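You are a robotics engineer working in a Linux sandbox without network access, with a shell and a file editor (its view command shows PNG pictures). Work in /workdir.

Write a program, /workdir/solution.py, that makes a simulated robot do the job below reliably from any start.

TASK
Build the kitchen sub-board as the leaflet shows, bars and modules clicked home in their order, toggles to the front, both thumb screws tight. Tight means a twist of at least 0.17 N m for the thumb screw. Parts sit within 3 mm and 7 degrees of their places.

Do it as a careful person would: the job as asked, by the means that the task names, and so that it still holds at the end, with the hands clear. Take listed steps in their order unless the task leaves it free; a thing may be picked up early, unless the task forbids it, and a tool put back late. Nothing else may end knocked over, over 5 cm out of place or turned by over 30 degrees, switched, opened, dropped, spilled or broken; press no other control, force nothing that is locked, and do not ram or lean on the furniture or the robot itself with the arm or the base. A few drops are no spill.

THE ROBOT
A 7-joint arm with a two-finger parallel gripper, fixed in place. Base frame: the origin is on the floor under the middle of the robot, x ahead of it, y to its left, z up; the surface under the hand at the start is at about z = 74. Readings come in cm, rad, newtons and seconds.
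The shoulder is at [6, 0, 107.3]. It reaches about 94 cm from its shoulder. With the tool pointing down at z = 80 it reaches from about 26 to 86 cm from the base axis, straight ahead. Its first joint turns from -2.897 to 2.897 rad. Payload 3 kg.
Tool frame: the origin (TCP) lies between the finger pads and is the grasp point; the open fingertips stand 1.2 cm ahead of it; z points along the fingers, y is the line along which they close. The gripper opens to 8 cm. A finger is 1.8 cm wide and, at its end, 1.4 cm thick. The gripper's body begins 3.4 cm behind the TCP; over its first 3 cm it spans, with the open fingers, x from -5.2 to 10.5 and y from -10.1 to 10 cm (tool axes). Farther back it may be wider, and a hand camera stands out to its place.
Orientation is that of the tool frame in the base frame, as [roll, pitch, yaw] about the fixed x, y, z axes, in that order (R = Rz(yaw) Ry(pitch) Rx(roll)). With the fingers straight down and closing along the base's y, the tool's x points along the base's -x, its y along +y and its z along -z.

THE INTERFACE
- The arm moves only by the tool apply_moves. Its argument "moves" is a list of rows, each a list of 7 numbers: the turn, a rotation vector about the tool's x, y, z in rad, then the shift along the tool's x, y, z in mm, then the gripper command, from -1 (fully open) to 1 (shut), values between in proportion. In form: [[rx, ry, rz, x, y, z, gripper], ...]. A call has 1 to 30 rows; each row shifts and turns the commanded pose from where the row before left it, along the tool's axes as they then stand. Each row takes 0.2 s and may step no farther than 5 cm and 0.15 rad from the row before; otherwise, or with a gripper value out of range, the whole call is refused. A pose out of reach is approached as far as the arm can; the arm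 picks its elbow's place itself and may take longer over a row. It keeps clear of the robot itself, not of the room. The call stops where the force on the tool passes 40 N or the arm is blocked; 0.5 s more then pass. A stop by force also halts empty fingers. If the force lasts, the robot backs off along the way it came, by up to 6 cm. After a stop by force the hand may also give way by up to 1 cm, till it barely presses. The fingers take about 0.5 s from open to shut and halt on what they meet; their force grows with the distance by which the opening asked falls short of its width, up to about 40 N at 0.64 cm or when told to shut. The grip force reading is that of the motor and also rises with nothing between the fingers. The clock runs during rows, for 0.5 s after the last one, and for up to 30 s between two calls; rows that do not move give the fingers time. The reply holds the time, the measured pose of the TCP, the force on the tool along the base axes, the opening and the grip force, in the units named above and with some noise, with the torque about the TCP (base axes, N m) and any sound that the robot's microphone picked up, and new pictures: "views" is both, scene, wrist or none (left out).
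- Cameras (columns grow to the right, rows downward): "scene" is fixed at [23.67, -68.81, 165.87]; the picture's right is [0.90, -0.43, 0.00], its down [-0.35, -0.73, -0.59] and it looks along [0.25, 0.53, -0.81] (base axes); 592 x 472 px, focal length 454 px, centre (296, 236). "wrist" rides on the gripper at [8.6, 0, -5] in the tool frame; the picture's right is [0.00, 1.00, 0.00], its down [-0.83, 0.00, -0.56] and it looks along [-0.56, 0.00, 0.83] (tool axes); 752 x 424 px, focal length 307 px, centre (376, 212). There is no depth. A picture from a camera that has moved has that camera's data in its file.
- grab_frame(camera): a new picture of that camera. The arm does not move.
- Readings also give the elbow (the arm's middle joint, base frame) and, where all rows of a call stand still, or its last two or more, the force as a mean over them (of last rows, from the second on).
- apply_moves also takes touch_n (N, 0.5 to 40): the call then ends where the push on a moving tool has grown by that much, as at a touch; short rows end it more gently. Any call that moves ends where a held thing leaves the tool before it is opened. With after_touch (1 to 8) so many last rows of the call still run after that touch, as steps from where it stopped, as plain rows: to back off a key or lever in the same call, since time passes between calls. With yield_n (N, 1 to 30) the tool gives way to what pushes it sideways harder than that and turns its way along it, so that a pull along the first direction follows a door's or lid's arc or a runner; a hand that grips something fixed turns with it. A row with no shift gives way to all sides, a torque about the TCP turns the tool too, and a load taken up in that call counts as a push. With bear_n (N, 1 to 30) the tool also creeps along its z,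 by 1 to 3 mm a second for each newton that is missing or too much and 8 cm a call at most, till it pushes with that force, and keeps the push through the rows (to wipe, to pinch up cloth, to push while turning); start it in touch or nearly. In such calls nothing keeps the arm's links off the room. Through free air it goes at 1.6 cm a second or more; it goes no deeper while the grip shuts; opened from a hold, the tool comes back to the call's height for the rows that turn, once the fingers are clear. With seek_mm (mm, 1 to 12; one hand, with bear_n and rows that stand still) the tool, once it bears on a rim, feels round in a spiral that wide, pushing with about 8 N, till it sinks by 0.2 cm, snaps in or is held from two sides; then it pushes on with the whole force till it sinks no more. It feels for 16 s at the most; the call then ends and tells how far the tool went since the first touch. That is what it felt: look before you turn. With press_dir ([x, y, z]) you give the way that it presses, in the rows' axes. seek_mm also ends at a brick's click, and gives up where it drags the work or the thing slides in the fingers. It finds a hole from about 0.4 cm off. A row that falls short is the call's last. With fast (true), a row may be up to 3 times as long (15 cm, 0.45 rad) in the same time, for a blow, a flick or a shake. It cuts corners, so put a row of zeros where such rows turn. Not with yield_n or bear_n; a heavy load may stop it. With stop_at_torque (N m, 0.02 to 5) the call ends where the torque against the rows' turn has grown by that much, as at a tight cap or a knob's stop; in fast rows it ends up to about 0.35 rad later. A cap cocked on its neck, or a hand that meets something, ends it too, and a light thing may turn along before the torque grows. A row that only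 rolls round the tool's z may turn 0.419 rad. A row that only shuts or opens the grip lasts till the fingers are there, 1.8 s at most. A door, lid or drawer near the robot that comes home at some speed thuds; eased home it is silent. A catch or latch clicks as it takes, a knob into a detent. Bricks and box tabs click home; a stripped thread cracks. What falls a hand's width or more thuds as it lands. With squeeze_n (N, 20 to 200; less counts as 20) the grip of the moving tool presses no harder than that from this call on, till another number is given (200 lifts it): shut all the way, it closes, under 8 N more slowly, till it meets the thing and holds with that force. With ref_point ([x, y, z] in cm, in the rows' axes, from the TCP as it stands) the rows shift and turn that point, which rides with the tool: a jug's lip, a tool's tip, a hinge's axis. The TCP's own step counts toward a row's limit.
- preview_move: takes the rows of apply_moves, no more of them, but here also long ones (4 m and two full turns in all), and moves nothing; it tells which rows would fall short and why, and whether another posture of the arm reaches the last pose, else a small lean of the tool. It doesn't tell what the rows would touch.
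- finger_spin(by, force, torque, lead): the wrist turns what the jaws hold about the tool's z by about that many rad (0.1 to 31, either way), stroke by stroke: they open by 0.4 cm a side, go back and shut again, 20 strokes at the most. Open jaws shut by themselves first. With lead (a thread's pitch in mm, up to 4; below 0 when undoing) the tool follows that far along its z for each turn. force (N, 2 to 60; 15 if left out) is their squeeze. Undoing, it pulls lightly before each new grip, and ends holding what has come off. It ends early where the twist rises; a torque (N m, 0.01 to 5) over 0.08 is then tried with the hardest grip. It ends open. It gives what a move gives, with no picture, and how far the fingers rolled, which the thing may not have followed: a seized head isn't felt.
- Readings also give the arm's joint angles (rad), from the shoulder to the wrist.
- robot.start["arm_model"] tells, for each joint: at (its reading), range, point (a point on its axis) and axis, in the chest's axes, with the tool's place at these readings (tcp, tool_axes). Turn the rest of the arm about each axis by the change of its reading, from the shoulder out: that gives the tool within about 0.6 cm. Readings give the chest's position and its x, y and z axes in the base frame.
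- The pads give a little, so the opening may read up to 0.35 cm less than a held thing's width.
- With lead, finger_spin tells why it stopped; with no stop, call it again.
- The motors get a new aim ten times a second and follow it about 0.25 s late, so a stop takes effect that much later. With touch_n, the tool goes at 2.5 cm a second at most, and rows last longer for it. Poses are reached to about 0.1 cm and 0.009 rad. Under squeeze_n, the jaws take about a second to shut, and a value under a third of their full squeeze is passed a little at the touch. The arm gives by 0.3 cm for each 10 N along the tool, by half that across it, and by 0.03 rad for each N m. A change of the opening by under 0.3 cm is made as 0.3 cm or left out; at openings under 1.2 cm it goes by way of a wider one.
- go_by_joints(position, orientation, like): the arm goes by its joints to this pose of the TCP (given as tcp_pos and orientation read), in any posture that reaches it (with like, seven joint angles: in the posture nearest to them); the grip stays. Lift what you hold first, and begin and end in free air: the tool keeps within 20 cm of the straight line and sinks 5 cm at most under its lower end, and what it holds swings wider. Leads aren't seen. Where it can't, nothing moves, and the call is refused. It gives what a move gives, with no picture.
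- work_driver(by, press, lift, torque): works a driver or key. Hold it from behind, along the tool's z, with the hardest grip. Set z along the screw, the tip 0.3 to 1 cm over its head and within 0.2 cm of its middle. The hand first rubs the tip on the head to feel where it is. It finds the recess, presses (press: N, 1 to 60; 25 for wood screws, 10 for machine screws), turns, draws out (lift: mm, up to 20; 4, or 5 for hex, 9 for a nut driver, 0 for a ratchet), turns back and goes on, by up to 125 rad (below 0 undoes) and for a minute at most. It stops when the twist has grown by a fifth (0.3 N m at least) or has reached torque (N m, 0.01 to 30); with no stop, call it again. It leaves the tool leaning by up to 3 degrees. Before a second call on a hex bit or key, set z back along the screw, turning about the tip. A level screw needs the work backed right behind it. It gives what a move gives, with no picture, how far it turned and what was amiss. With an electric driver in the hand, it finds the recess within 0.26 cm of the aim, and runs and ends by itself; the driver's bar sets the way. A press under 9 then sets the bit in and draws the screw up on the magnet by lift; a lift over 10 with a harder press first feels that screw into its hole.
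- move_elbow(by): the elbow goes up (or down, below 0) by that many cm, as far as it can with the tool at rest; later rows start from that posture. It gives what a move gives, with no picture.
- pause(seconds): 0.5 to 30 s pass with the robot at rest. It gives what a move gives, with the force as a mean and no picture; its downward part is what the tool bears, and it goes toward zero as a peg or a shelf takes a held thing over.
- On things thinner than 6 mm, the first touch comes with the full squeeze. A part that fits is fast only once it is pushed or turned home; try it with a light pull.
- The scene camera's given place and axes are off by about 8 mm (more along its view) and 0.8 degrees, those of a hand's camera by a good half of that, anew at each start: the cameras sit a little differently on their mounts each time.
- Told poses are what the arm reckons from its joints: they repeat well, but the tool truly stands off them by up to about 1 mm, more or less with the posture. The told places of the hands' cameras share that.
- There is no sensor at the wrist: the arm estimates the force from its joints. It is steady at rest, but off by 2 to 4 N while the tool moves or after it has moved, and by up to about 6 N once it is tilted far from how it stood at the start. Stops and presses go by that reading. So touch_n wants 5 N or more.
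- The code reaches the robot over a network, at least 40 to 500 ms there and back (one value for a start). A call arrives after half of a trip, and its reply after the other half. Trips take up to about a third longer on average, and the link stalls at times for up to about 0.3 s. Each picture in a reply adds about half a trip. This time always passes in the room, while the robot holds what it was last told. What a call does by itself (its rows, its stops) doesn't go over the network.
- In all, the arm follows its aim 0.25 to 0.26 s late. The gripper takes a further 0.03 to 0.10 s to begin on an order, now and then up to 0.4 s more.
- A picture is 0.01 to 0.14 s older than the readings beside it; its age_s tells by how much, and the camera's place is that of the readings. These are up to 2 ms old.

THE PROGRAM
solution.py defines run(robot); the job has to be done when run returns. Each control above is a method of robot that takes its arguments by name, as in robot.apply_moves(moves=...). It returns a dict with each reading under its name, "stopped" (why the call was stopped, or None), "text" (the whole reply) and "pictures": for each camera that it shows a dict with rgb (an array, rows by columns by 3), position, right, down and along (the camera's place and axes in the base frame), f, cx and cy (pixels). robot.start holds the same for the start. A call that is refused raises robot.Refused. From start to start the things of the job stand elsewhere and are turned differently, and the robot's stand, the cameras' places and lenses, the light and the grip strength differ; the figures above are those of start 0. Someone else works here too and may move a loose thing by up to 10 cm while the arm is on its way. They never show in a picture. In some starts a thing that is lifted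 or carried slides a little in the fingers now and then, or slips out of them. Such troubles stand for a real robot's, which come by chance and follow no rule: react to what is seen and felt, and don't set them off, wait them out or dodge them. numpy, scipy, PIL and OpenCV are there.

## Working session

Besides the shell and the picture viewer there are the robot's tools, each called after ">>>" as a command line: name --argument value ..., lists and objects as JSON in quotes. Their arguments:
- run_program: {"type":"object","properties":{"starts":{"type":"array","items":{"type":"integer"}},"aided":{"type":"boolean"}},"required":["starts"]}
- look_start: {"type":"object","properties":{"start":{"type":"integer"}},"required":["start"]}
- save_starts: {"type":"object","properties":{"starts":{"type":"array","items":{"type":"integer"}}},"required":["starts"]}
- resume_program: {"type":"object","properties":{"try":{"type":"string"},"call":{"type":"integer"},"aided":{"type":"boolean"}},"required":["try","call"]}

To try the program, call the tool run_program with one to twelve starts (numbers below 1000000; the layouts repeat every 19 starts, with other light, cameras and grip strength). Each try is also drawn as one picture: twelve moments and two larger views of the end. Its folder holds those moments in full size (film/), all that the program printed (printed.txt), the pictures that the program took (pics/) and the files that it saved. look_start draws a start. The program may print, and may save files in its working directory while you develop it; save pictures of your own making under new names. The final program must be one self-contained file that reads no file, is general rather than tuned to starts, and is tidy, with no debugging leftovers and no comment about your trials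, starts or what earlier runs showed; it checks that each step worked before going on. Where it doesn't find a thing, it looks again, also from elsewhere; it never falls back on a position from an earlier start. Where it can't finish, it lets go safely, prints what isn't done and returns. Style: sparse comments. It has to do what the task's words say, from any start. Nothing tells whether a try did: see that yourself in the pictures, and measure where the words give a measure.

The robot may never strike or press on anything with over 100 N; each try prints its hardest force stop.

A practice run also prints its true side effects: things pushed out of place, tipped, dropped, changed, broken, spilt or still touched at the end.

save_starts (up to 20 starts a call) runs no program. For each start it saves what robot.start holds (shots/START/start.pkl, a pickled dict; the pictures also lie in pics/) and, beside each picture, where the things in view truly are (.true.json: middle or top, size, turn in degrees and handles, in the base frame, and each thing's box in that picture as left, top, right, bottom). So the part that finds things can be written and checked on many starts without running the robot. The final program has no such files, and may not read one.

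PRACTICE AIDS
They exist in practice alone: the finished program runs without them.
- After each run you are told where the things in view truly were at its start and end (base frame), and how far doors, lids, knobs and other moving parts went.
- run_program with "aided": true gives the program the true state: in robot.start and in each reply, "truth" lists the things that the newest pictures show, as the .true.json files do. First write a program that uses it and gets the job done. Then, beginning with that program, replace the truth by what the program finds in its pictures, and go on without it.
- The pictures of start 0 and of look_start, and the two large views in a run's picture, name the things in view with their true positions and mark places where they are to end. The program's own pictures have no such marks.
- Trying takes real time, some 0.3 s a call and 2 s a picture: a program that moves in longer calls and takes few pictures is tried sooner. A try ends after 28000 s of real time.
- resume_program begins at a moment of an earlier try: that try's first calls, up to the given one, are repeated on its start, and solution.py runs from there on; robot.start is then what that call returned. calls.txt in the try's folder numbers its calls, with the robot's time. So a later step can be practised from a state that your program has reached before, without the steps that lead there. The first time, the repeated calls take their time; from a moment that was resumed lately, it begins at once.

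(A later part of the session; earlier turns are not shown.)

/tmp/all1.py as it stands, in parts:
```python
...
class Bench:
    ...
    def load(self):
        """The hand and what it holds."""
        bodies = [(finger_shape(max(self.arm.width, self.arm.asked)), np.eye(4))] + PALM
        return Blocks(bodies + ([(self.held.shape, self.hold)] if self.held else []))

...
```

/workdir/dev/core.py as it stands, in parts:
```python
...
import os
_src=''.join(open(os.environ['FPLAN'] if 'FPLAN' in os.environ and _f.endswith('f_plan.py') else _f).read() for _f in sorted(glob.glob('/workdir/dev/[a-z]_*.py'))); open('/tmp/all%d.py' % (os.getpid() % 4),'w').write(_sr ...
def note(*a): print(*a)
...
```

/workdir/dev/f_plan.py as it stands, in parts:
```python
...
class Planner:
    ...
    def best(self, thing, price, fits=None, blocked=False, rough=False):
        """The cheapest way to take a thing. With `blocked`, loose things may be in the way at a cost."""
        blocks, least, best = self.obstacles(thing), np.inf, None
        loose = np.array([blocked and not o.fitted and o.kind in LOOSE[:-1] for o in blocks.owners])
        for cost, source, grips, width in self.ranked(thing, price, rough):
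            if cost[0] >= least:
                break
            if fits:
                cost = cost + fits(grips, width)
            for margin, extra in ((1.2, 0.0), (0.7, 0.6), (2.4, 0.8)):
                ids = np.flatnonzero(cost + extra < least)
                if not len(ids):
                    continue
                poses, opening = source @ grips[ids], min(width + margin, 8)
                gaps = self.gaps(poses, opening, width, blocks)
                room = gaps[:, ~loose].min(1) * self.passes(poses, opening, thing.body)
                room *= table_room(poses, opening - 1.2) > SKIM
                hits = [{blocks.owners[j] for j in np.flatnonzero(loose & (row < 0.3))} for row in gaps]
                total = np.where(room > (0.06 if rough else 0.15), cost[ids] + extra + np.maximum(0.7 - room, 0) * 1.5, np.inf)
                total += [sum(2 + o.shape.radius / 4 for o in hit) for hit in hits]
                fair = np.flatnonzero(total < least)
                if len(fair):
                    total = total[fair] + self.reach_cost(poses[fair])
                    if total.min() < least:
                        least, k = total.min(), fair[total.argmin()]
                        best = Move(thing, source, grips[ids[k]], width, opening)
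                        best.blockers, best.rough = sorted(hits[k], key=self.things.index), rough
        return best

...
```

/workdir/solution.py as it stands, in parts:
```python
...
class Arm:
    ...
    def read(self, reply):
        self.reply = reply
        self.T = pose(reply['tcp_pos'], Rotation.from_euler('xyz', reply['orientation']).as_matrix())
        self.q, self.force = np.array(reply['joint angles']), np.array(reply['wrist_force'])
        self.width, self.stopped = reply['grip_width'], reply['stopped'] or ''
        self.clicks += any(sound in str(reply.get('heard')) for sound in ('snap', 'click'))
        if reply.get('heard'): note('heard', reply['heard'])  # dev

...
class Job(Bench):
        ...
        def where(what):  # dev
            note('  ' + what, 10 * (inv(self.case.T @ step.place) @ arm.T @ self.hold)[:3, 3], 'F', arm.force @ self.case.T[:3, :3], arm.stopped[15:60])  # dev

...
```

```bash
cd /workdir/dev; cat b_parts.py; cat harness.py; cat x7.py; cat mk.sh lg2.sh final.py
```

```text
# ---------------------------------------------------------------- the parts
# Each part's frame: origin under its middle, x along the rail, y to the back, z up.

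def both(make):
    return [item for s in (-1, 1) for item in make(s)]


def module_shape(w, colour, socket):
    boxes = both(lambda s: [(-w, w, 1.79 * s, 4.09 * s, 0, 0.5, WHITE)])
    marks = [(-0.4, 0.4, -4.13, -4.09, 0.95, 1.85, ORANGE)]
    if socket:
        boxes += [(-w, w, -4.09, 4.09, 0.5, 3.02, WHITE)]
        boxes += both(lambda s: [(-w, w, 2.28 * s, 4.09 * s, 3.02, 4.39, WHITE)])
    else:
        boxes += [(-w, w, -4.09, 4.09, 0.5, 4.39, WHITE), (-w, w, -2.24, 2.24, 4.39, 6.59, WHITE)]
    if colour is not None:
        boxes += [(0.34 - w, w - 0.34, -1.67, -0.93, 6.59, 7.37, colour)]
        marks += [(0.12 - w, w - 0.12, -2.09, 0.7, 6.59, 6.61, colour)]
    return Shape(boxes, marks=marks)


PEGS = [(-5.5, 5.84), (5.19, 5.84)]
HOLES = (-2.8, 2.8)
POSTS = [(-12.0, -6.2), (12.0, 6.2)]
NOTCHES = [(-5.5, -8.15), (5.5, -8.15), (-5.5, 8.15), (5.5, 8.15)]
FLOOR, RAIL_SEAT, WALL_TOP, FIN_TOP = 1.6, 1.82, 4.18, 2.8


def case_shape():
    boxes = [(-15, 15, -9.75, 9.75, 0, 1.12, OTHER), (-13.5, 13.5, -8.3, 8.3, 1.12, FLOOR, WHITE),
             (-11.13, 11.13, -1.7, 1.7, 2.22, 2.32, WHITE), (-10.8, 10.8, -3.6, -2.41, FLOOR, 1.75, ORANGE)]
    boxes += both(lambda s: [(13.2 * s, 13.5 * s, -8.3, 8.3, FLOOR, WALL_TOP, WHITE),
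                             (-13.5, 13.5, 8 * s, 8.3 * s, FLOOR, 2.08, WHITE)])
    boxes += both(lambda s: [(a, b, 8 * s, 8.3 * s, 2.08, WALL_TOP, WHITE)
                             for a, b in ((-13.5, -6.635), (-4.365, 4.365), (6.635, 13.5))])
    boxes += [(x - 0.085, x + 0.085, -3.4, -2.6, 1.75, FIN_TOP - 0.02, ORANGE) for x in np.arange(-9.9, 10, 1.8)]
    rounds = [(x, y, 0.68, FLOOR, 6.38, WHITE) for x, y in POSTS] + [(x, y, 0.24, 6.38, 6.39, BLACK) for x, y in POSTS]
    rounds += both(lambda s: [(x + 2.8 * s, y, 0.25, FLOOR, FLOOR + 0.75, WHITE) for x, y in PEGS])
    marks = [(x - 2, x + 2, y - 0.4, y + 0.4, FLOOR, FLOOR + 0.01, colour)
             for (x, y), colour in zip(PEGS, (BLUE, GREEN))]
    return Shape(boxes, rounds, marks)


def cover_shape():
    boxes = both(lambda s: [(-13.5, 13.5, 2.32 * s, 8.3 * s, 2.42, 2.48, WHITE),
                            (10.85 * s, 13.5 * s, -2.32, 2.32, 2.42, 2.48, WHITE),
                            (-13.5, 13.5, 8 * s, 8.3 * s, 0, 2.42, WHITE),
                            (13.2 * s, 13.5 * s, -8, 8, 0, 2.42, WHITE),
                            (-2.96, 2.96, 5.13 * s, 5.85 * s, 2.48, 3.85, WHITE)])
    return Shape(boxes, [(x, y, 0.29, 2.48, 2.49, BLACK) for x, y in POSTS])


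class Kind:
    """A type of part. `ups` are its own directions that may point up when it rests. `same` are turns that
    leave it as it was, `alike` a half turn that only its marks give away. `pinches` are boxes that the
    fingers may take along an axis; `perch` is its height in a holder."""

    def __init__(self, name, shape, count=1, ups=(Z,), same=(), alike=None, pinches=(), perch=None):
        self.name, self.shape, self.count, self.pinches, self.perch = name, shape, count, pinches, perch
        self.ups = [unit(up) for up in ups]
        self.same = [np.eye(4)] + [turned(np.eye(4), turn, shape.middle) for turn in same]
        self.alike = None if alike is None else turned(np.eye(4), alike * np.pi, shape.middle)

    def resting(self, up):
        """Its pose on the plane z = 0 with that side up and its middle over the origin."""
        R = upright(up)
        middle = R @ self.shape.middle
        return pose((-middle[0], -middle[1], -self.shape.lowest(pose(R=R))), R)

    def rests(self):
        return ([pose(Z * self.perch)] if self.perch else []) + [self.resting(up) for up in self.ups]


class Thing:
    """Something in the room; `merit` tells how well the pictures showed it when it was found."""

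    def __init__(self, kind, T, merit=0.0):
        self.kind, self.shape, self.T, self.merit = kind, kind.shape, T, min(merit, 0.6)
        self.fitted = False
        self.facing_known = kind.alike is None

    @property
    def middle(self):
        return carry(self.T, self.shape.middle)

    @property
    def body(self):
        return self.shape, self.T


def module(name, units, colour=None, count=1, socket=False):
    w = 0.9 * units - 0.03
    if socket:
        pinches = both(lambda s: [(-w, w, 2.28 * s, 4.09 * s, 3.02, 4.39, 1)])
        pinches += [(-w, w, -4.09, 4.09, 0.5, 3.02, axis) for axis in (0, 2)]
    else:
        pinches = [(-w, w, -2.24, 2.24, 4.39, 6.59, 1)] + [(-w, w, -2.24, 2.24, 0.5, 6.59, axis) for axis in (0, 2)]
    plain = colour is None
    return Kind(name, module_shape(w, colour, socket), count, (Z, X, -X, Y, -Y) + (-Z,) * plain,
                alike=Z if plain else None, pinches=pinches)


def bar(name, colour):
    brass = (-3.79, 3.79, -0.41, 0.41, 1.79, 2.36)
    foot = (-3.99, 3.99, -0.69, 0.69, 0, 1.79)
    shape = Shape([foot + (colour,), brass + (YELLOW,)], marks=[brass[:4] + (2.36, 2.37, METAL)])
    pinches = [foot + (1,), brass + (1,), brass[:4] + (0, 2.36, 2)]
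    return Kind(name, shape, 1, (Z, Y, X, -Z), HALF_TURN, pinches=pinches)


def whole(x, y, z, axes):
    return [(-x, x, -y, y, 0, z, axis) for axis in axes]


HALF_TURN = [Z * np.pi]
CASE = Kind('case', case_shape())
LEAFLET = Kind('leaflet', Shape([(-21, 21, -14.85, 14.85, 0, 0.15, WHITE)]), ups=[(0, 0.866, 0.5)])
LEGEND = Kind('picture of the finished row', Shape(
    [(0.55 * k - 3.3, 0.55 * k - 2.75, -0.47, 0.47, 0, 0.15, colour) for k, colour in enumerate(
        (RED, RED, BLACK, BLACK, ORANGE, PURPLE, YELLOW, BLUE, YELLOW, BLUE, GREEN))]), ups=LEAFLET.ups)
BLOCK = Kind('screw block', Shape([(-4.85, 4.85, -1.6, 1.6, 0, 1.98, WOOD)],
                                  [(x, 0, 0.26, 1.98, 1.99, BLACK) for x in HOLES]), same=HALF_TURN)
COVER = Kind('cover', cover_shape(), same=HALF_TURN,
             pinches=[(-2.96, 2.96, -5.85, -5.13, 2.48, 3.85, 1)])
GROMMET = Kind('grommet', Shape(both(lambda s: [(-1.43, 1.43, 0.2 * s, 0.49 * s, 0, 2.47, BLACK)])
                                + [(-1.09, 1.09, -0.2, 0.2, 0.38, 2.47, BLACK)]),
               4, (Z, Y, X, -Z), HALF_TURN, pinches=whole(1.43, 0.49, 2.47, (1, 0, 2)))
NEUTRAL, EARTH = bar('neutral bar', BLUE), bar('earth bar', GREEN)
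MAIN, SAFETY = module('main switch', 2, RED), module('safety switch', 2, BLACK)
CARRIER, BLANK = module('surge carrier', 1, socket=True), module('blank module', 1)
C32, C20 = module('32 A breaker', 1, PURPLE), module('20 A breaker', 1, YELLOW, 2)
C16, C10 = module('16 A breaker', 1, BLUE, 2), module('10 A breaker', 1, GREEN)
CARTRIDGE = Kind('surge cartridge', Shape([(-0.84, 0.84, -2.24, 2.24, 0, 3.57, ORANGE)],
                                          marks=[(-0.5, 0.5, -0.4, 0.4, 3.57, 3.59, GREEN)]),
                 1, (Z, X, Y, -Z), HALF_TURN, Y, whole(0.84, 2.24, 3.57, (1, 0, 2)))
SCREW = Kind('thumb screw', Shape(rounds=[(0, 0, 1.22, 1.6, 2.6, BLACK), (0, 0, 0.55, 1.2, 1.6, BLACK),
                                          (0, 0, 0.2, 0, 1.2, WHITE)]),
             2, (Z, -Z, (1.6, 0, 1.02), X), [Z * k * np.pi / 6 for k in range(1, 12)],
             pinches=[(-0.3, 0.3, -1.22, 1.22, 1.6, 2.6, 1), (-0.1, 0.1, -0.2, 0.2, 0, 1.2, 1)], perch=0.8)
LOOSE = [COVER, MAIN, C32, C20, C16, C10, SAFETY, CARTRIDGE, NEUTRAL, EARTH, BLANK, CARRIER, GROMMET, SCREW]

# How a part goes in: the height at which it enters its guides, the height that shows it is in them, how far it keeps
# off its neighbour till then, the push (N) while it is held, the most that the hand may lean, whether it clicks,
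# and where the fingertips can press it home.
Fit = collections.namedtuple('Fit', 'entry inside aside force lean clicks spot')
FITS = {
    GROMMET: Fit(2.54, 1.0, 0, 15, 0.1, False, (0, 0, 2.47)),
    **dict.fromkeys((NEUTRAL, EARTH), Fit(0.75, 0.4, 0, 8, 0.1, True, (0, 0, 2.37))),
    **dict.fromkeys((MAIN, SAFETY, C32, C20, C16, C10, BLANK), Fit(0.98, 0.35, 0.4, 28, 0.1, True, (0.3, 0.9, 6.6))),
    CARRIER: Fit(0.98, 0.35, 0.4, 28, 0.1, True, (0.35, 0, 3.02)),
    CARTRIDGE: Fit(1.37, 0.9, 0.4, 28, 0.1, True, (0.35, 0, 3.57)),
    COVER: Fit(1.85, 0.6, 0, 8, 0.6, False, (0, 3.6, 2.48)),
    SCREW: Fit(1.2, 0.68, 0, 6, 0.63, False, None)}


class Step:
    """A place in the case's frame, with the thing that fills it and how the work on it has gone."""

    def __init__(self, kind, place):
        self.kind, self.place, self.thing = kind, place, None
        self.felt_home, self.presses, self.moves = False, 0, 0

    @property
    def done(self):
        return self.thing is not None and self.thing.fitted


def leaflet_steps():
    """What goes where, in the leaflet's order."""
    steps = [(GROMMET, pose((x, y, 1.64))) for x, y in NOTCHES]
    steps += [(kind, pose((x, y, FLOOR))) for kind, (x, y) in zip((NEUTRAL, EARTH), PEGS)]
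    left = -10.8
    for kind in (MAIN, SAFETY, CARRIER, C32, C20, C16, C20, C16, C10, BLANK):
        half = kind.shape.high[0] + 0.03
        steps.append((kind, pose((left + half, 0, RAIL_SEAT))))
        if kind is CARRIER:
            steps.append((CARTRIDGE, pose((left + half, 0, RAIL_SEAT + 3.02))))
        left += 2 * half
    steps += [(COVER, pose((0, 0, WALL_TOP)))] + [(SCREW, pose((x, y, 5.46))) for x, y in POSTS]
    return [Step(*step) for step in steps]


import pickle, time, glob, os, sys, traceback
np.set_printoptions(precision=2, suppress=True, linewidth=200)
KINDS = {k.name: k for k in LOOSE + [BLOCK, CASE, LEAFLET]}
class Counter:
    def __init__(self, robot): self._r, self.n, self.start, self.Refused, self.truth = robot, 0, robot.start, robot.Refused, []
    def __getattr__(self, name):
        f = getattr(self._r, name)
        def call(**k):
            r = f(**k); self.n += 1
            if r.get('truth'): self.truth = r['truth']
            return r
        return call
ROBOT = None
def note(*a):
    s = ' '.join(['%d' % ROBOT.n] + [str('%.2f' % x if isinstance(x, (float, np.floating)) else x) for x in a])
    open('log.txt', 'a').write(s + '\n')
    if str(a[0]).startswith(('DONE', 'real')): print(s[:150], flush=True)
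class Pk(pickle.Pickler):
    def persistent_id(self, o):
        if isinstance(o, Kind): return ('k', o.name)
        if isinstance(o, Shape):
            for k in KINDS.values():
                if k.shape is o: return ('s', k.name)
        if isinstance(o, Counter): return ('r', 0)
        if isinstance(o, type) and o.__name__ in ('Job', 'Arm', 'Thing', 'Planner', 'Kinematics', 'Move', 'View'): return ('c', o.__name__)
class Un(pickle.Unpickler):
    def persistent_load(self, p):
        return KINDS[p[1]] if p[0] == 'k' else KINDS[p[1]].shape if p[0] == 's' else ROBOT if p[0] == 'r' else globals()[p[1]]
def checkpoint(job, name=''):
    reply, job.arm.reply = job.arm.reply, None
    Pk(open('ck%d.pkl' % ROBOT.n, 'wb')).dump((ROBOT.n, job)); job.arm.reply = reply
    open('checkpoints.txt', 'a').write('%d %s\n' % (ROBOT.n, name))
def restore(run, n):
    n, job = Un(open(glob.glob('/workdir/runs/%s*/ck%d.pkl' % (run, n))[0], 'rb')).load()
    ROBOT.n = n; job.arm.reply = ROBOT.start
    return job
def keep(name, view, items):
    pickle.dump(dict(rgb=view.rgb, tool=view.tool, mount=view.mount, opening=view.opening, f=view.f,
                     items=[([k.name for k in KINDS.values() if k.shape is s][0], T) for s, T in items]), open('v%04d_%s.pkl' % (ROBOT.n, name), 'wb'))
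def stock_dump(job, views, point):
    pickle.dump(dict(point=point, truth=ROBOT.truth, things=[(t.kind.name, t.T, t.merit, t.fitted) for t in job.things], mount=job.arm.mount,
                     views=[dict(rgb=v.rgb, tool=v.tool, opening=v.opening, f=v.f) for v in views]), open('stock%04d.pkl' % ROBOT.n, 'wb'))
main = run
def run(robot):
    global ROBOT
    ROBOT = Counter(robot); t = time.time()
    try: main(ROBOT)
    except Exception: note(traceback.format_exc()); print(traceback.format_exc()[-200:])
    import resource
    note('real %.0fs cpu %.0fs %d MB' % (time.time() - t, time.process_time(), resource.getrusage(0).ru_maxrss // 1024))
class Job(Job):
    """Drops grommets and bars into the case again and again, and ends after the bars."""
    def __init__(self, robot):
        super().__init__(robot)
        self.rng = np.random.default_rng(int(robot.start['pictures']['wrist']['rgb'].sum()))
        self.doomed = {0: 1, 1: 1, 2: 1, 3: 1, 4: 4, 5: 4}
        self.steps = self.steps[:6]
    def travel(self, goal):
        n = sum(s.done for s in self.steps)
        if self.held and self.move.final and self.doomed.get(n):
            self.doomed[n] -= 1; self.steps[n].moves = 0; rng, arm = self.rng, self.arm
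            p = self.steps[n].place[:3, 3] * (1, 0.8, 0) + np.r_[rng.normal(0, 1.3, 2), 0] if rng.random() < 0.7 else np.r_[rng.uniform(-9, 9), rng.uniform(-6, 6), 0]
            T = self.raised(self.case.T @ pose(p, rot(Z * rng.normal(0, 0.2)) @ rot(X * rng.normal(0, 0.25))) @ inv(self.hold))
            super().travel(T); arm.nudge(-Z * rng.uniform(0, 3.5)); arm.least = 0.0; arm.jaws(arm.width + 1.5)
            raise Trouble('DROPPED %s' % self.held.kind.name)
        super().travel(goal)
#!/bin/bash
cd /workdir/dev; cat [a-z]_*.py harness.py $1 > ../solution.py; python -m py_compile ../solution.py
#!/bin/bash
for d in /workdir/runs/$1_start*; do echo "--- $d"; grep -E 'TROUBLE|doubt|add |blocked|caught|Error|heard (thud|cr)|rough|drag|forearm' $d/log.txt | grep -v 'screw block' | sed -E 's/ +/ /g; s/\[ /[/g; s/ \]/]/g' | cut -c1-${2:-150}; done
import glob, re
src = ''.join(open(f).read() for f in sorted(glob.glob('/workdir/dev/[a-z]_*.py')))
out = ''.join(l for l in src.splitlines(True) if not l.rstrip().endswith('# dev'))
open('/workdir/solution.py', 'w').write(out)
compile(out, 'solution.py', 'exec')
print(len(out.splitlines()), 'lines; longest', max(map(len, out.splitlines())))
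```

```bash
cd /workdir/dev; python - <<'E'
import re
s=open('f_plan.py').read()
old="""                total = np.where(room > (0.06 if rough else 0.15), cost[ids] + extra + np.maximum(0.7 - room, 0) * 1.5, np.inf)
"""
new="""                total = cost[ids] + extra + np.maximum(0.7 - room, 0) * 1.5
                total[room <= (0.06 if rough else 0.15)] = np.inf
"""
assert old in s
open('f_plan.py','w').write(s.replace(old,new))
E
python final.py; python lint.py; grep -n "open(\|pickle\|note(\|keep(" ../solution.py | head
```

```text
2358 lines; longest 120
unused def run
attrs never read set()
```

>>> run_program --starts '[77,78,79,80,81]'

```text
start 77: the program ran to its end; ended at 1765 s after 660 calls; force stops 0; side effects: none; picture: runs/034_start77/film.png
truly, at the start (base frame, cm): cable grommet middle [34.0, 24.3, 75.2], turned -37.0 degrees; cable grommet middle [47.7, 6.6, 75.2], turned 110.0 degrees; cable grommet middle [29.5, 27.2, 75.2], turned -1.0 degrees; cable grommet middle [61.0, -0.3, 75.2], turned -163.0 degrees; board cover middle [76.4, 17.0, 75.9], turned 50.0 degrees; ten amp breaker middle [38.0, 63.7, 77.7], turned -76.0 degrees; twenty amp breaker middle [26.3, 62.3, 77.7], turned -53.0 degrees; sixteen amp breaker middle [35.0, 68.9, 77.7], turned -52.0 degrees; thirty-two amp breaker middle [28.6, 75.9, 77.7], turned -64.0 degrees; blank module middle [18.1, 75.7, 77.3], turned -68.0 degrees; sixteen amp breaker middle [12.3, 80.0, 77.7], turned -37.0 degrees; twenty amp breaker middle [17.2, 47.0, 77.7], turned -40.0 degrees; main switch module middle [17.0, 54.1, 77.7], turned -44.0 degrees; safety switch module middle [13.8, 61.7, 75.8], turned -41.0 degrees; surge arrester carrier middle [-3.4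, 64.3, 74.9], turned 124.0 degrees; surge cartridge middle [27.8, 34.3, 74.9], turned 45.0 degrees
truly, at the end (base frame, cm): cable grommet middle [39.5, 31.7, 76.9], turned -45.0 degrees; cable grommet middle [31.8, 39.5, 76.9], turned 135.0 degrees; board cover middle [41.4, 41.4, 80.1], turned 135.0 degrees; ten amp breaker middle [47.1, 35.6, 79.6], turned -45.0 degrees; twenty amp breaker middle [44.5, 38.2, 79.6], turned -45.0 degrees; sixteen amp breaker middle [43.3, 39.5, 79.6], turned -45.0 degrees; thirty-two amp breaker middle [40.7, 42.0, 79.6], turned -45.0 degrees; blank module middle [48.4, 34.4, 79.2], turned -45.0 degrees; sixteen amp breaker middle [45.8, 36.9, 79.6], turned -45.0 degrees; twenty amp breaker middle [42.0, 40.7, 79.6], turned -45.0 degrees; main switch module middle [35.0, 47.7, 79.6], turned -45.0 degrees; safety switch module middle [37.5, 45.2, 79.6], turned -45.0 degrees; surge cartridge middle [39.5, 43.2, 80.7], turned -45.0 degrees; thumb screw middle [54.2, 37.3, 80.8], turned 12.0 degrees; thumb screw middle [28.5, 45.5, 80.8], turned -164.0 degrees; leaflet middle [65.3, 65.7, 87.3], turned -38.0 degrees
The sub-board is built.

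start 78: the program ran to its end; ended at 2025 s after 789 calls; force stops 0; side effects: none; picture: runs/034_start78/film.png
truly, at the start (base frame, cm): cable grommet middle [70.4, 12.6, 75.2], turned -171.0 degrees; cable grommet middle [75.1, 0.0, 75.2], turned 165.0 degrees; cable grommet middle [33.8, 33.5, 75.2], turned 17.0 degrees; cable grommet middle [63.3, 48.0, 75.2], turned -13.0 degrees; board cover middle [82.4, 28.1, 75.9], turned 45.0 degrees; ten amp breaker middle [41.1, 59.9, 77.7], turned -44.0 degrees; twenty amp breaker middle [36.4, 62.4, 77.7], turned -46.0 degrees; sixteen amp breaker middle [34.2, 66.2, 77.7], turned -56.0 degrees; thirty-two amp breaker middle [32.7, 72.8, 77.7], turned -26.0 degrees; blank module middle [26.5, 77.1, 77.3], turned -45.0 degrees; sixteen amp breaker middle [20.2, 76.3, 77.7], turned -37.0 degrees; twenty amp breaker middle [32.9, 52.2, 77.7], turned -37.0 degrees; main switch module middle [21.0, 57.0, 77.7], turned -45.0 degrees; safety switch module middle [18.1, 64.8, 77.7], turned -64.0 degrees; surge arrester carrier middle [8.7, 74.9, 74.9], turned 99.0 degrees; surge cartridge middle [25.9, 45.3, 74.9], turned -165.0 degrees
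truly, at the end (base frame, cm): cable grommet middle [38.8, 39.5, 76.9], turned 135.0 degrees; cable grommet middle [46.6, 31.7, 76.9], turned 136.0 degrees; board cover middle [48.5, 41.4, 80.1], turned 135.0 degrees; ten amp breaker middle [54.2, 35.6, 79.6], turned -45.0 degrees; twenty amp breaker middle [51.6, 38.2, 79.6], turned -45.0 degrees; sixteen amp breaker middle [50.3, 39.5, 79.6], turned -45.0 degrees; thirty-two amp breaker middle [47.8, 42.0, 79.6], turned -45.0 degrees; blank module middle [55.4, 34.4, 79.2], turned -45.0 degrees; sixteen amp breaker middle [52.9, 36.9, 79.6], turned -45.0 degrees; twenty amp breaker middle [49.1, 40.7, 79.6], turned -45.0 degrees; main switch module middle [42.1, 47.7, 79.6], turned -45.0 degrees; safety switch module middle [44.6, 45.2, 79.6], turned -45.0 degrees; surge cartridge middle [46.6, 43.2, 80.7], turned -45.0 degrees; thumb screw middle [61.3, 37.3, 80.8], turned -56.0 degrees; thumb screw middle [35.6, 45.5, 80.8], turned -60.0 degrees; leaflet middle [66.6, 71.9, 87.3], turned -59.0 degrees
Looking again (safety switch): it slipped out of the fingers.
Looking again (safety switch): the arm fell short.
Looking again (safety switch): the arm fell short.
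Looking again (safety switch): the arm fell short.
Looking again (safety switch): the arm fell short.
Looking again (safety switch): the arm fell short.
Looking again (safety switch): the arm fell short.
Looking again (safety switch): the arm fell short.
Looking again (safety switch): the arm fell short.
Looking again (safety switch): the arm fell short.
Looking again (cover): it slipped out of the fingers.
The sub-board is built.

start 79: the program ran to its end; ended at 2230 s after 906 calls; force stops 0; side effects: none; picture: runs/034_start79/film.png
truly, at the start (base frame, cm): cable grommet middle [37.7, 13.0, 75.2], turned 134.0 degrees; cable grommet middle [63.0, 3.3, 75.2], turned -180.0 degrees; cable grommet middle [67.9, -7.2, 75.2], turned -23.0 degrees; cable grommet middle [50.7, 0.5, 75.2], turned 40.0 degrees; board cover middle [79.3, 19.9, 75.9], turned -39.0 degrees; ten amp breaker middle [36.1, 55.9, 77.7], turned -52.0 degrees; twenty amp breaker middle [27.7, 55.2, 77.7], turned -50.0 degrees; sixteen amp breaker middle [28.1, 61.6, 77.7], turned -51.0 degrees; thirty-two amp breaker middle [19.1, 66.3, 77.7], turned -24.0 degrees; blank module middle [30.8, 76.5, 74.9], turned 79.0 degrees; sixteen amp breaker middle [17.1, 77.5, 77.7], turned -40.0 degrees; twenty amp breaker middle [22.3, 42.8, 77.7], turned -48.0 degrees; main switch module middle [19.8, 48.8, 77.7], turned -54.0 degrees; safety switch module middle [11.0, 55.9, 75.8], turned 86.0 degrees; surge arrester carrier middle [3.4, 68.9, 74.9], turned 2.0 degrees; surge cartridge middle [11.9, 41.3, 74.9], turned -29.0 degrees
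truly, at the end (base frame, cm): cable grommet middle [31.7, 32.4, 76.9], turned -44.0 degrees; cable grommet middle [39.5, 24.7, 76.9], turned -45.0 degrees; board cover middle [41.4, 34.3, 80.1], turned -45.0 degrees; ten amp breaker middle [47.1, 28.6, 79.6], turned -45.0 degrees; twenty amp breaker middle [44.5, 31.1, 79.6], turned -45.0 degrees; sixteen amp breaker middle [43.3, 32.4, 79.6], turned -45.0 degrees; thirty-two amp breaker middle [40.7, 34.9, 79.6], turned -45.0 degrees; blank module middle [48.4, 27.3, 79.2], turned -45.0 degrees; sixteen amp breaker middle [45.8, 29.8, 79.6], turned -45.0 degrees; twenty amp breaker middle [42.0, 33.7, 79.6], turned -45.0 degrees; main switch module middle [35.0, 40.7, 79.6], turned -45.0 degrees; safety switch module middle [37.5, 38.1, 79.6], turned -45.0 degrees; surge cartridge middle [39.5, 36.2, 80.7], turned -45.0 degrees; thumb screw middle [54.2, 30.2, 80.8], turned -71.0 degrees; thumb screw middle [28.5, 38.4, 80.8], turned -42.0 degrees; leaflet middle [57.5, 60.5, 87.3], turned -38.0 degrees
Looking again (grommet): it slipped out of the fingers.
Looking again (earth bar): it slipped out of the fingers.
Looking again (surge carrier): the surge carrier does not come with the fingers.
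Looking again (surge carrier): it slipped out of the fingers.
The sub-board is built.

start 80: the program ran to its end; ended at 1857 s after 709 calls; force stops 0; side effects: none; picture: runs/034_start80/film.png
truly, at the start (base frame, cm): cable grommet middle [65.9, 5.1, 75.2], turned 81.0 degrees; cable grommet middle [51.6, 9.8, 75.2], turned -173.0 degrees; cable grommet middle [37.5, 31.3, 75.2], turned -96.0 degrees; cable grommet middle [72.6, 2.9, 75.2], turned 133.0 degrees; board cover middle [79.7, 16.6, 75.9], turned 136.0 degrees; ten amp breaker middle [40.1, 58.4, 77.7], turned -52.0 degrees; twenty amp breaker middle [35.7, 62.6, 77.7], turned -38.0 degrees; sixteen amp breaker middle [32.8, 66.5, 77.7], turned -36.0 degrees; thirty-two amp breaker middle [27.9, 69.5, 77.7], turned -35.0 degrees; blank module middle [29.2, 79.9, 77.3], turned -32.0 degrees; sixteen amp breaker middle [14.8, 77.8, 77.7], turned -77.0 degrees; twenty amp breaker middle [29.3, 50.6, 77.7], turned -47.0 degrees; main switch module middle [27.9, 56.2, 77.7], turned -40.0 degrees; safety switch module middle [18.5, 60.9, 77.7], turned -53.0 degrees; surge arrester carrier middle [25.6, 41.2, 74.9], turned 38.0 degrees; surge cartridge middle [45.8, 72.0, 74.9], turned -29.0 degrees
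truly, at the end (base frame, cm): cable grommet middle [46.6, 31.8, 76.9], turned -45.0 degrees; cable grommet middle [38.8, 39.5, 76.9], turned -45.0 degrees; board cover middle [48.5, 41.3, 80.1], turned 135.0 degrees; ten amp breaker middle [54.2, 35.6, 79.6], turned -45.0 degrees; twenty amp breaker middle [51.6, 38.2, 79.6], turned -45.0 degrees; sixteen amp breaker middle [50.3, 39.5, 79.6], turned -45.0 degrees; thirty-two amp breaker middle [47.8, 42.0, 79.6], turned -45.0 degrees; blank module middle [55.4, 34.4, 79.2], turned -45.0 degrees; sixteen amp breaker middle [52.9, 36.9, 79.6], turned -45.0 degrees; twenty amp breaker middle [49.1, 40.7, 79.6], turned -45.0 degrees; main switch module middle [42.1, 47.7, 79.6], turned -45.0 degrees; safety switch module middle [44.6, 45.2, 79.6], turned -45.0 degrees; surge cartridge middle [46.5, 43.3, 80.7], turned -45.0 degrees; thumb screw middle [61.3, 37.3, 80.8], turned 26.0 degrees; thumb screw middle [35.6, 45.5, 80.8], turned -157.0 degrees; leaflet middle [74.3, 62.5, 87.3], turned -40.0 degrees
The sub-board is built.

start 81: the program ran to its end; ended at 2236 s after 921 calls; force stops 1, the hardest at 40 N; side effects: none; picture: runs/034_start81/film.png
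truly, at the start (base frame, cm): cable grommet middle [49.8, -0.7, 75.2], turned 17.0 degrees; cable grommet middle [30.8, 26.1, 75.2], turned 159.0 degrees; cable grommet middle [30.9, 16.1, 75.2], turned -116.0 degrees; cable grommet middle [49.9, 25.2, 75.2], turned -129.0 degrees; board cover middle [72.1, 24.2, 75.9], turned 148.0 degrees; ten amp breaker middle [26.7, 61.7, 77.7], turned -54.0 degrees; twenty amp breaker middle [18.4, 59.7, 77.7], turned -42.0 degrees; sixteen amp breaker middle [9.6, 61.9, 77.7], turned -13.0 degrees; thirty-two amp breaker middle [24.4, 69.3, 77.7], turned -61.0 degrees; blank module middle [13.9, 74.4, 74.9], turned -60.0 degrees; sixteen amp breaker middle [6.8, 81.8, 77.7], turned -54.0 degrees; twenty amp breaker middle [16.2, 50.8, 77.7], turned -46.0 degrees; main switch module middle [11.4, 39.9, 77.7], turned -44.0 degrees; safety switch module middle [6.0, 44.9, 77.7], turned -53.0 degrees; surge arrester carrier middle [-10.5, 69.0, 74.9], turned -21.0 degrees; surge cartridge middle [19.9, 30.7, 74.9], turned -3.0 degrees
truly, at the end (base frame, cm): cable grommet middle [24.7, 39.5, 76.9], turned -45.0 degrees; cable grommet middle [32.4, 31.7, 76.9], turned 135.0 degrees; board cover middle [34.2, 41.4, 80.1], turned 135.0 degrees; ten amp breaker middle [40.0, 35.6, 79.6], turned -45.0 degrees; twenty amp breaker middle [37.5, 38.2, 79.6], turned -45.0 degrees; sixteen amp breaker middle [36.2, 39.5, 79.6], turned -45.0 degrees; thirty-two amp breaker middle [33.7, 42.0, 79.6], turned -45.0 degrees; blank module middle [41.3, 34.4, 79.2], turned -45.0 degrees; sixteen amp breaker middle [38.7, 36.9, 79.6], turned -45.0 degrees; twenty amp breaker middle [34.9, 40.7, 79.6], turned -45.0 degrees; main switch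 module middle [27.9, 47.7, 79.6], turned -45.0 degrees; safety switch module middle [30.5, 45.2, 79.6], turned -45.0 degrees; surge cartridge middle [32.4, 43.3, 80.7], turned -45.0 degrees; thumb screw middle [47.2, 37.3, 80.8], turned 67.0 degrees; thumb screw middle [21.4, 45.5, 80.8], turned 45.0 degrees; leaflet middle [51.4, 71.6, 87.3], turned -46.0 degrees
Looking again (grommet): it slipped out of the fingers.
Looking again (neutral bar): it slipped out of the fingers.
Looking again (earth bar): it slipped out of the fingers.
Looking again (16 A breaker): it slipped out of the fingers.
Looking again (cover): the cover is not where it was.
The sub-board is built.
```

```bash
cd /workdir; ls runs/034_start78 | head; head -c 1500 runs/034_start78/calls.txt; echo; wc runs/034_start78/calls.txt; ls runs/034_start78/pics | wc -l
```

```text
calls.txt
film
film.png
pics
printed.txt
solution.py
1 0.8 s apply_moves
2 4.4 s apply_moves
3 5.5 s apply_moves
4 8.0 s apply_moves
5 9.1 s apply_moves
6 12.1 s apply_moves
7 13.2 s apply_moves
8 17.3 s apply_moves
9 18.3 s apply_moves
10 20.7 s apply_moves
11 21.7 s apply_moves
12 24.6 s apply_moves
13 25.7 s apply_moves
14 28.8 s apply_moves
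15 29.9 s apply_moves
16 33.9 s apply_moves
17 35.0 s apply_moves
18 36.9 s apply_moves
19 38.0 s apply_moves
20 41.4 s apply_moves
21 42.5 s apply_moves
22 44.2 s apply_moves
23 45.3 s apply_moves
24 47.2 s apply_moves
25 48.3 s apply_moves
26 50.8 s apply_moves
27 51.9 s apply_moves
28 58.8 s apply_moves
29 63.2 s apply_moves
30 64.3 s apply_moves
31 72.7 s apply_moves
32 74.8 s apply_moves
33 75.8 s apply_moves
34 80.4 s apply_moves
35 81.5 s apply_moves
36 86.0 s apply_moves
37 87.1 s apply_moves
38 91.6 s apply_moves
39 92.7 s apply_moves
40 97.0 s apply_moves
41 98.1 s apply_moves
42 130.2 s apply_moves
43 131.3 s apply_moves
44 133.0 s apply_moves
45 137.8 s apply_moves
46 138.9 s apply_moves
47 140.9 s apply_moves
48 142.4 s apply_moves
49 143.5 s apply_moves
50 149.4 s apply_moves
51 150.4 s apply_moves
52 151.6 s apply_moves
53 154.8 s apply_moves
54 155.9 s apply_moves
55 157.3 s apply_moves
56 158.3 s apply_moves
57 159.4 s apply_moves
58 160.4 s apply_moves
59 161.5 s apply_moves
60 163.7 s apply_moves
61 169.5 s apply_moves
62 171.8 s apply_moves
63 172.7 s apply_moves
64 174.3 s apply_moves
65 178.5 s apply_moves
66 179.6 s apply_moves
67 181.3 s apply_moves
68 184.9 s app
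  789  3156 19104 runs/034_start78/calls.txt
328
```

View /workdir/runs/034_start78/film.png

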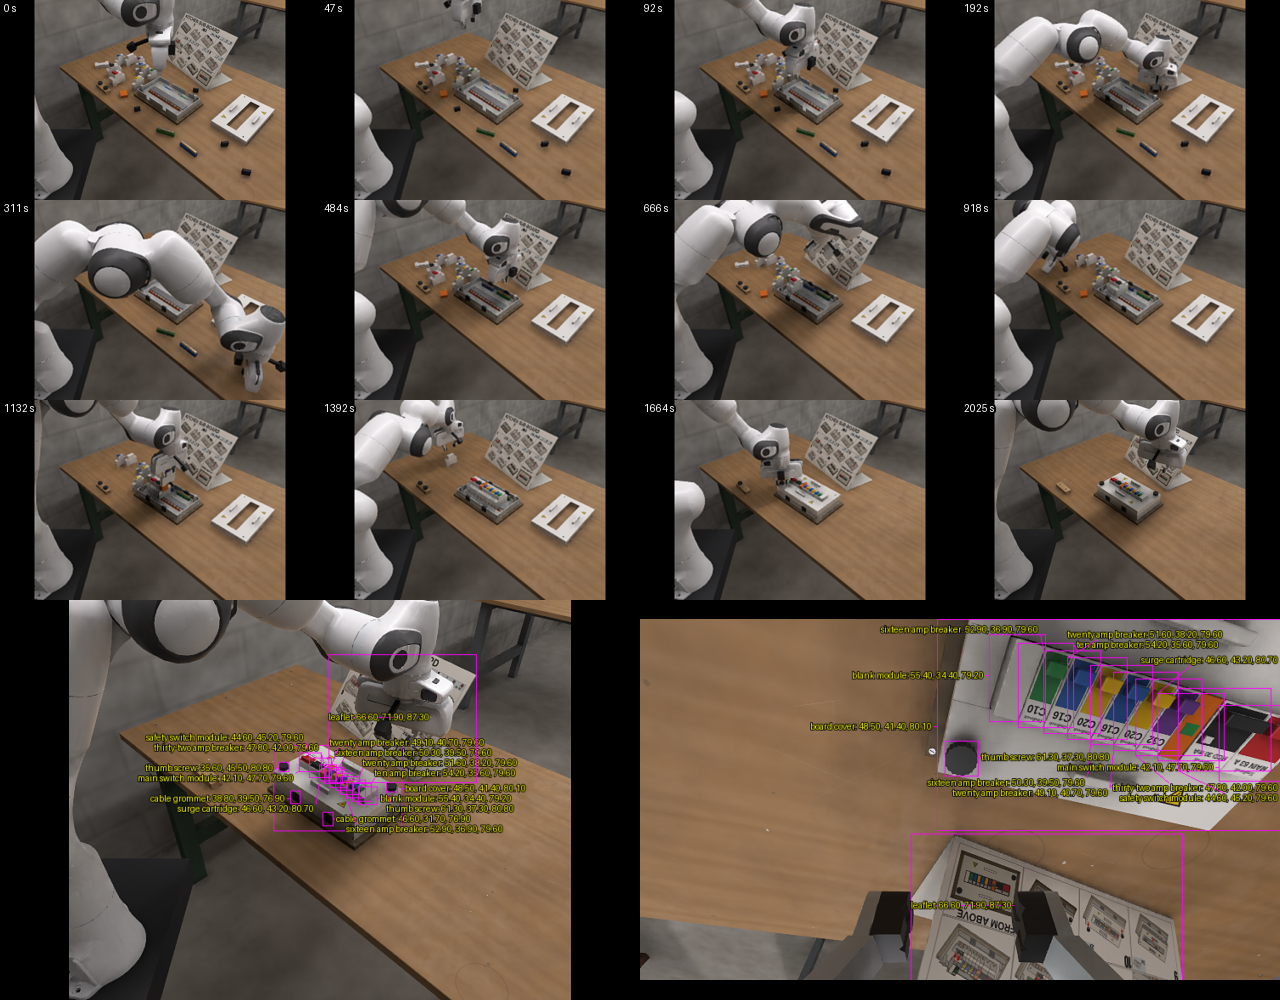

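```bash
cd /workdir/runs/034_start78; ls film; awk '$2>540 && $2<860 {printf "%s:%s%s ", $1,$2, ($4=="apply_moves"?"":"("$4")")}' calls.txt; echo; ls pics | sed -n 130,200p | tr '\n' ' '; cat pics/$(ls pics | grep json | sed -n 70p)
```

```text
00_0s.png
01_47s.png
02_92s.png
03_192s.png
04_311s.png
05_484s.png
06_666s.png
07_918s.png
08_1132s.png
09_1392s.png
10_1664s.png
11_2025s.png
228:541.0 229:542.0 230:544.3 231:546.7 232:547.7 233:548.8 234:550.5 235:553.7 236:554.8 237:556.1 238:557.9 239:559.4 240:560.7 241:561.6 242:563.3 243:568.4 244:569.4 245:573.5 246:574.6 247:577.7 248:578.8 249:582.9 250:584.0 251:587.7 252:588.8 253:596.0 254:597.1 255:598.4 256:603.1 257:604.1 258:605.5 259:606.5 260:608.3 261:609.8 262:611.6 263:614.0 264:614.9(move_elbow) 265:615.8 266:616.8(move_elbow) 267:617.6 268:618.9(move_elbow) 269:623.9 270:624.9(move_elbow) 271:626.5 272:627.4 273:632.1 274:633.0(move_elbow) 275:635.0 276:636.0(move_elbow) 277:636.8 278:638.2(move_elbow) 279:642.5 280:643.4(move_elbow) 281:645.5 282:646.5(move_elbow) 283:647.4 284:648.6(move_elbow) 285:652.9 286:656.0 287:657.0(move_elbow) 288:657.9 289:659.1(move_elbow) 290:663.6 291:664.6(move_elbow) 292:666.4 293:667.4(move_elbow) 294:668.2 295:669.5(move_elbow) 296:674.1 297:677.5 298:678.5(move_elbow) 299:679.4 300:680.6(move_elbow) 301:684.8 302:686.1(move_elbow) 303:688.4 304:689.4(move_elbow) 305:690.2 306:691.5(move_elbow) 307:695.5 308:696.5(move_elbow) 309:698.1 310:699.1(move_elbow) 311:700.0 312:701.2(move_elbow) 313:708.0 314:711.9 315:713.8(move_elbow) 316:714.9 317:716.5 318:717.6 319:722.5 320:723.5 321:726.2 322:727.4 323:728.7 324:730.3 325:737.0 326:740.4 327:741.5 328:745.6 329:746.7 330:750.0 331:751.0 332:755.3 333:756.4 334:760.1 335:761.2 336:769.2 337:772.4 338:773.5 339:775.1 340:776.2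 341:779.5 342:780.5 343:782.6 344:784.0 345:785.1 346:791.8 347:793.9 348:794.9 349:796.1 350:800.0 351:801.0 352:802.4 353:803.4 354:804.5 355:805.6 356:806.6 357:809.5 358:811.8 359:812.6 360:814.7 361:817.1 362:818.2 363:825.1 364:826.8 365:827.8 366:828.8 367:835.8 368:839.0 369:840.1 370:848.8 371:851.1 372:852.1 373:853.5 374:854.5 375:859.4 
299_wrist.png 361_wrist.json 361_wrist.png 372_wrist.json 372_wrist.png 375_wrist.json 375_wrist.png 377_wrist.json 377_wrist.png 379_wrist.json 379_wrist.png 381_wrist.json 381_wrist.png 384_wrist.json 384_wrist.png 388_wrist.json 388_wrist.png 395_wrist.json 395_wrist.png 398_wrist.json 398_wrist.png 409_wrist.json 409_wrist.png 414_wrist.json 414_wrist.png 417_wrist.json 417_wrist.png 420_wrist.json 420_wrist.png 424_wrist.json 424_wrist.png 429_wrist.json 429_wrist.png 438_wrist.json 438_wrist.png 441_wrist.json 441_wrist.png 446_wrist.json 446_wrist.png 456_wrist.json 456_wrist.png 460_wrist.json 460_wrist.png 465_wrist.json 465_wrist.png 468_wrist.json 468_wrist.png 478_wrist.json 478_wrist.png 482_wrist.json 482_wrist.png 485_wrist.json 485_wrist.png 488_wrist.json 488_wrist.png 493_wrist.json 493_wrist.png 505_wrist.json 505_wrist.png 509_wrist.json 509_wrist.png 514_wrist.json 514_wrist.png 526_wrist.json 526_wrist.png 531_wrist.json 531_wrist.png 538_wrist.json 538_wrist.png 542_wrist.json 542_wrist.png {"position": [32.09, 49.63, 101.19], "right": [-0.6545, -0.7561, 0.0009], "down": [-0.6249, 0.5416, 0.5623], "along": [-0.4256, 0.3674, -0.827], "f": 307.0, "cx": 376.0, "cy": 212.0, "age_s": 0.025}
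```

View /workdir/runs/034_start78/film/06_666s.png

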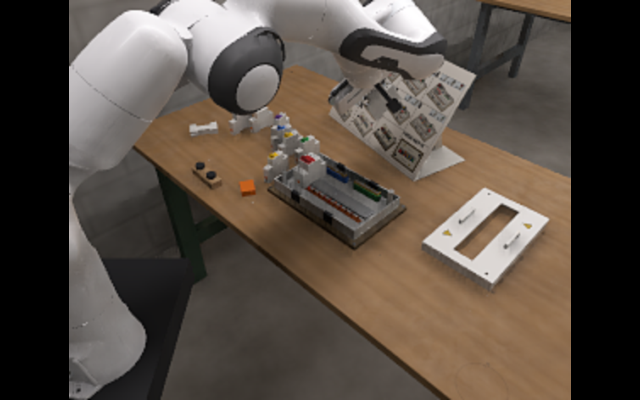

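```bash
cd /workdir/runs/034_start78; ls pics | grep json | tr '\n' ' ' | sed 's/_wrist.json//g'; echo; python - <<'E'
import json,glob
for f in sorted(glob.glob('pics/*_wrist.json')):
    n=int(f[5:8])
    if 255<n<400:
        d=json.load(open(f)); print(n,d['position'],d['along'],d['right'])
E
```

```text
000_scene.json 000 003 006 009 012 014 017 019 022 025 028 030 033 035 039 044 047 050 053 056 059 063 069 072 087 090 094 101 104 115 117 122 129 133 145 150 153 160 164 177 183 186 195 198 210 215 218 225 228 244 247 251 256 259 269 273 276 285 287 289 291 293 295 299 361 372 375 377 379 381 384 388 395 398 409 414 417 420 424 429 438 441 446 456 460 465 468 478 482 485 488 493 505 509 514 526 531 538 542 551 554 557 564 567 576 579 582 587 590 602 607 610 615 618 626 631 634 640 644 654 657 660 666 669 680 685 688 694 698 709 712 714 718 723 727 738 741 743 745 747 749 752 756 764 766 768 770 772 774 777 783 787 792 796 799 805 808 822 824 827 834 837 852 
256 [48.34, 41.34, 95.79] [-0.3954, 0.3984, -0.8276] [-0.7035, -0.7107, -0.006]
259 [48.4, 41.27, 88.25] [-0.4023, 0.3986, -0.8242] [-0.7038, -0.7104, -0.0001]
269 [48.08, 41.61, 90.29] [-0.4013, 0.3935, -0.8271] [-0.7042, -0.71, 0.0038]
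273 [21.86, 57.02, 91.03] [-0.2481, 0.5093, -0.824] [-0.8977, -0.4406, -0.0021]
276 [21.92, 57.08, 84.84] [-0.2478, 0.5092, -0.8242] [-0.8978, -0.4404, -0.0022]
285 [5.51, 61.6, 101.16] [0.5434, 0.1426, -0.8273] [-0.2504, 0.9681, 0.0025]
287 [16.15, 54.76, 102.29] [0.0891, 0.4659, -0.8804] [-0.9827, 0.1851, -0.0015]
289 [17.37, 61.19, 104.23] [0.0206, 0.107, -0.9941] [-0.9826, 0.1857, -0.0004]
291 [28.5, 57.27, 101.12] [-0.4536, 0.33, -0.8279] [-0.5827, -0.8126, -0.0047]
293 [27.32, 68.99, 102.34] [-0.4292, -0.1934, -0.8822] [0.4137, -0.9104, -0.0015]
295 [23.05, 59.93, 95.0] [-0.0282, -0.0708, -0.9971] [0.9377, -0.3473, -0.0019]
299 [22.95, 59.83, 85.22] [-0.0263, -0.0681, -0.9973] [0.9373, -0.3485, -0.0009]
361 [65.51, 9.69, 86.5] [-0.3828, 0.9211, 0.071] [-0.9234, -0.384, 0.0028]
372 [9.59, 55.99, 101.19] [0.5516, 0.095, -0.8287] [-0.1642, 0.9864, 0.0038]
375 [19.6, 48.3, 102.43] [0.1229, 0.4533, -0.8829] [-0.9626, 0.2709, 0.0051]
377 [22.5, 58.52, 104.32] [0.0266, 0.1005, -0.9946] [-0.9628, 0.2702, 0.0016]
379 [32.09, 49.63, 101.19] [-0.4256, 0.3674, -0.827] [-0.6545, -0.7561, 0.0009]
381 [31.94, 61.42, 102.41] [-0.4462, -0.1554, -0.8813] [0.329, -0.9444, 0.0]
384 [58.55, 26.39, 91.17] [0.2123, -0.5154, -0.8302] [0.9232, 0.3844, -0.0026]
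388 [58.8, 26.49, 84.83] [0.2147, -0.5244, -0.824] [0.9266, 0.3761, 0.002]
395 [50.9, 38.86, 95.77] [-0.4009, 0.3998, -0.8242] [-0.7083, -0.7059, 0.0021]
398 [50.84, 38.83, 87.99] [-0.4016, 0.4064, -0.8207] [-0.7078, -0.7064, -0.0035]
```

```bash
cd /workdir; cat > solution.py <<'E'
def run(robot):
    print(robot.start['text'][:900])
    print(robot.start['joint angles'], robot.start['elbow'])
    m = robot.start.get('arm_model')
    print(m and m['range'])
E
```

```text
(no output)
```

>>> resume_program --try "034_start78" --call 263

```text
start 78: the program ran to its end; ended at 614 s after 0 calls; force stops 0; side effects: board rcd is still touched; picture: runs/035_start78/film.png
truly, at the start (base frame, cm): cable grommet middle [70.4, 12.6, 75.2], turned -171.0 degrees; cable grommet middle [75.1, 0.0, 75.2], turned 165.0 degrees; cable grommet middle [33.8, 33.5, 75.2], turned 17.0 degrees; cable grommet middle [63.3, 48.0, 75.2], turned -13.0 degrees; board cover middle [82.4, 28.1, 75.9], turned 45.0 degrees; ten amp breaker middle [41.1, 59.9, 77.7], turned -44.0 degrees; twenty amp breaker middle [36.4, 62.4, 77.7], turned -46.0 degrees; sixteen amp breaker middle [34.2, 66.2, 77.7], turned -56.0 degrees; thirty-two amp breaker middle [32.7, 72.8, 77.7], turned -26.0 degrees; blank module middle [26.5, 77.1, 77.3], turned -45.0 degrees; sixteen amp breaker middle [20.2, 76.3, 77.7], turned -37.0 degrees; twenty amp breaker middle [32.9, 52.2, 77.7], turned -37.0 degrees; main switch module middle [21.0, 57.0, 77.7], turned -45.0 degrees; safety switch module middle [18.1, 64.8, 77.7], turned -64.0 degrees; surge arrester carrier middle [8.7, 74.9, 74.9], turned 99.0 degrees; surge cartridge middle [25.9, 45.3, 74.9], turned -165.0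 degrees
truly, at the end (base frame, cm): cable grommet middle [50.3, 51.1, 76.9], turned -45.0 degrees; cable grommet middle [58.1, 43.3, 76.9], turned -46.0 degrees; cable grommet middle [38.8, 39.5, 76.9], turned 135.0 degrees; cable grommet middle [46.6, 31.7, 76.9], turned 136.0 degrees; board cover middle [82.4, 28.1, 75.9], turned 45.0 degrees; ten amp breaker middle [41.1, 59.9, 77.7], turned -44.0 degrees; twenty amp breaker middle [36.4, 62.4, 77.7], turned -46.0 degrees; sixteen amp breaker middle [34.2, 66.2, 77.7], turned -56.0 degrees; thirty-two amp breaker middle [32.7, 72.8, 77.7], turned -26.0 degrees; blank module middle [26.5, 77.1, 77.3], turned -45.0 degrees; sixteen amp breaker middle [20.2, 76.3, 77.7], turned -37.0 degrees; twenty amp breaker middle [32.9, 52.2, 77.7], turned -37.0 degrees; main switch module middle [42.1, 47.7, 79.6], turned -45.0 degrees; safety switch module middle [46.1, 49.7, 87.3], turned -106.0 degrees; surge arrester carrier middle [8.7, 74.9, 74.9], turned 99.0 degrees; surge cartridge middle [25.9, 45.3, 74.9], turned -165.0 degrees
time_s: 614.0
tcp_pos: [43.53, 48.41, 88.34]
orientation: [3.06, -0.447, 0.553]
wrist_force: [1.9, 1.0, 0.1]
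moment: [0.04, 0.37, -0.24]
grip_width: 4.48
finger_force: 25.7
joint angles: [1.456, 0.777, -0.653, 1.548, -2.841, -0.572, 0.281]
elbow: [14.1, 26.1, 125.19]
out of reach, approached as far as the arm can: row 7 (row 7: joint 5, 6 at its end (1 is at the shoulder); short by 3.0 cm and 0.105 rad)
joints allow a turn about the tool's z of: [1.92, -3.84]
chest position: [-0.0, 0.0, 107.3]
chest axes: [[1.0, -0.0001, 0.0], [0.0001, 1.0, 0.0], [0.0, 0.0, 1.0]]
[1.456, 0.777, -0.653, 1.548, -2.841, -0.572, 0.281] [14.1, 26.1, 125.19]
[[-2.86234, 2.86234], [-1.72788, 1.72788], [-2.86234, 2.86234], [0.10472, 3.03687], [-2.86234, 2.86234], [-0.57596, 3.12414], [-3.64774, 2.07694]]
```

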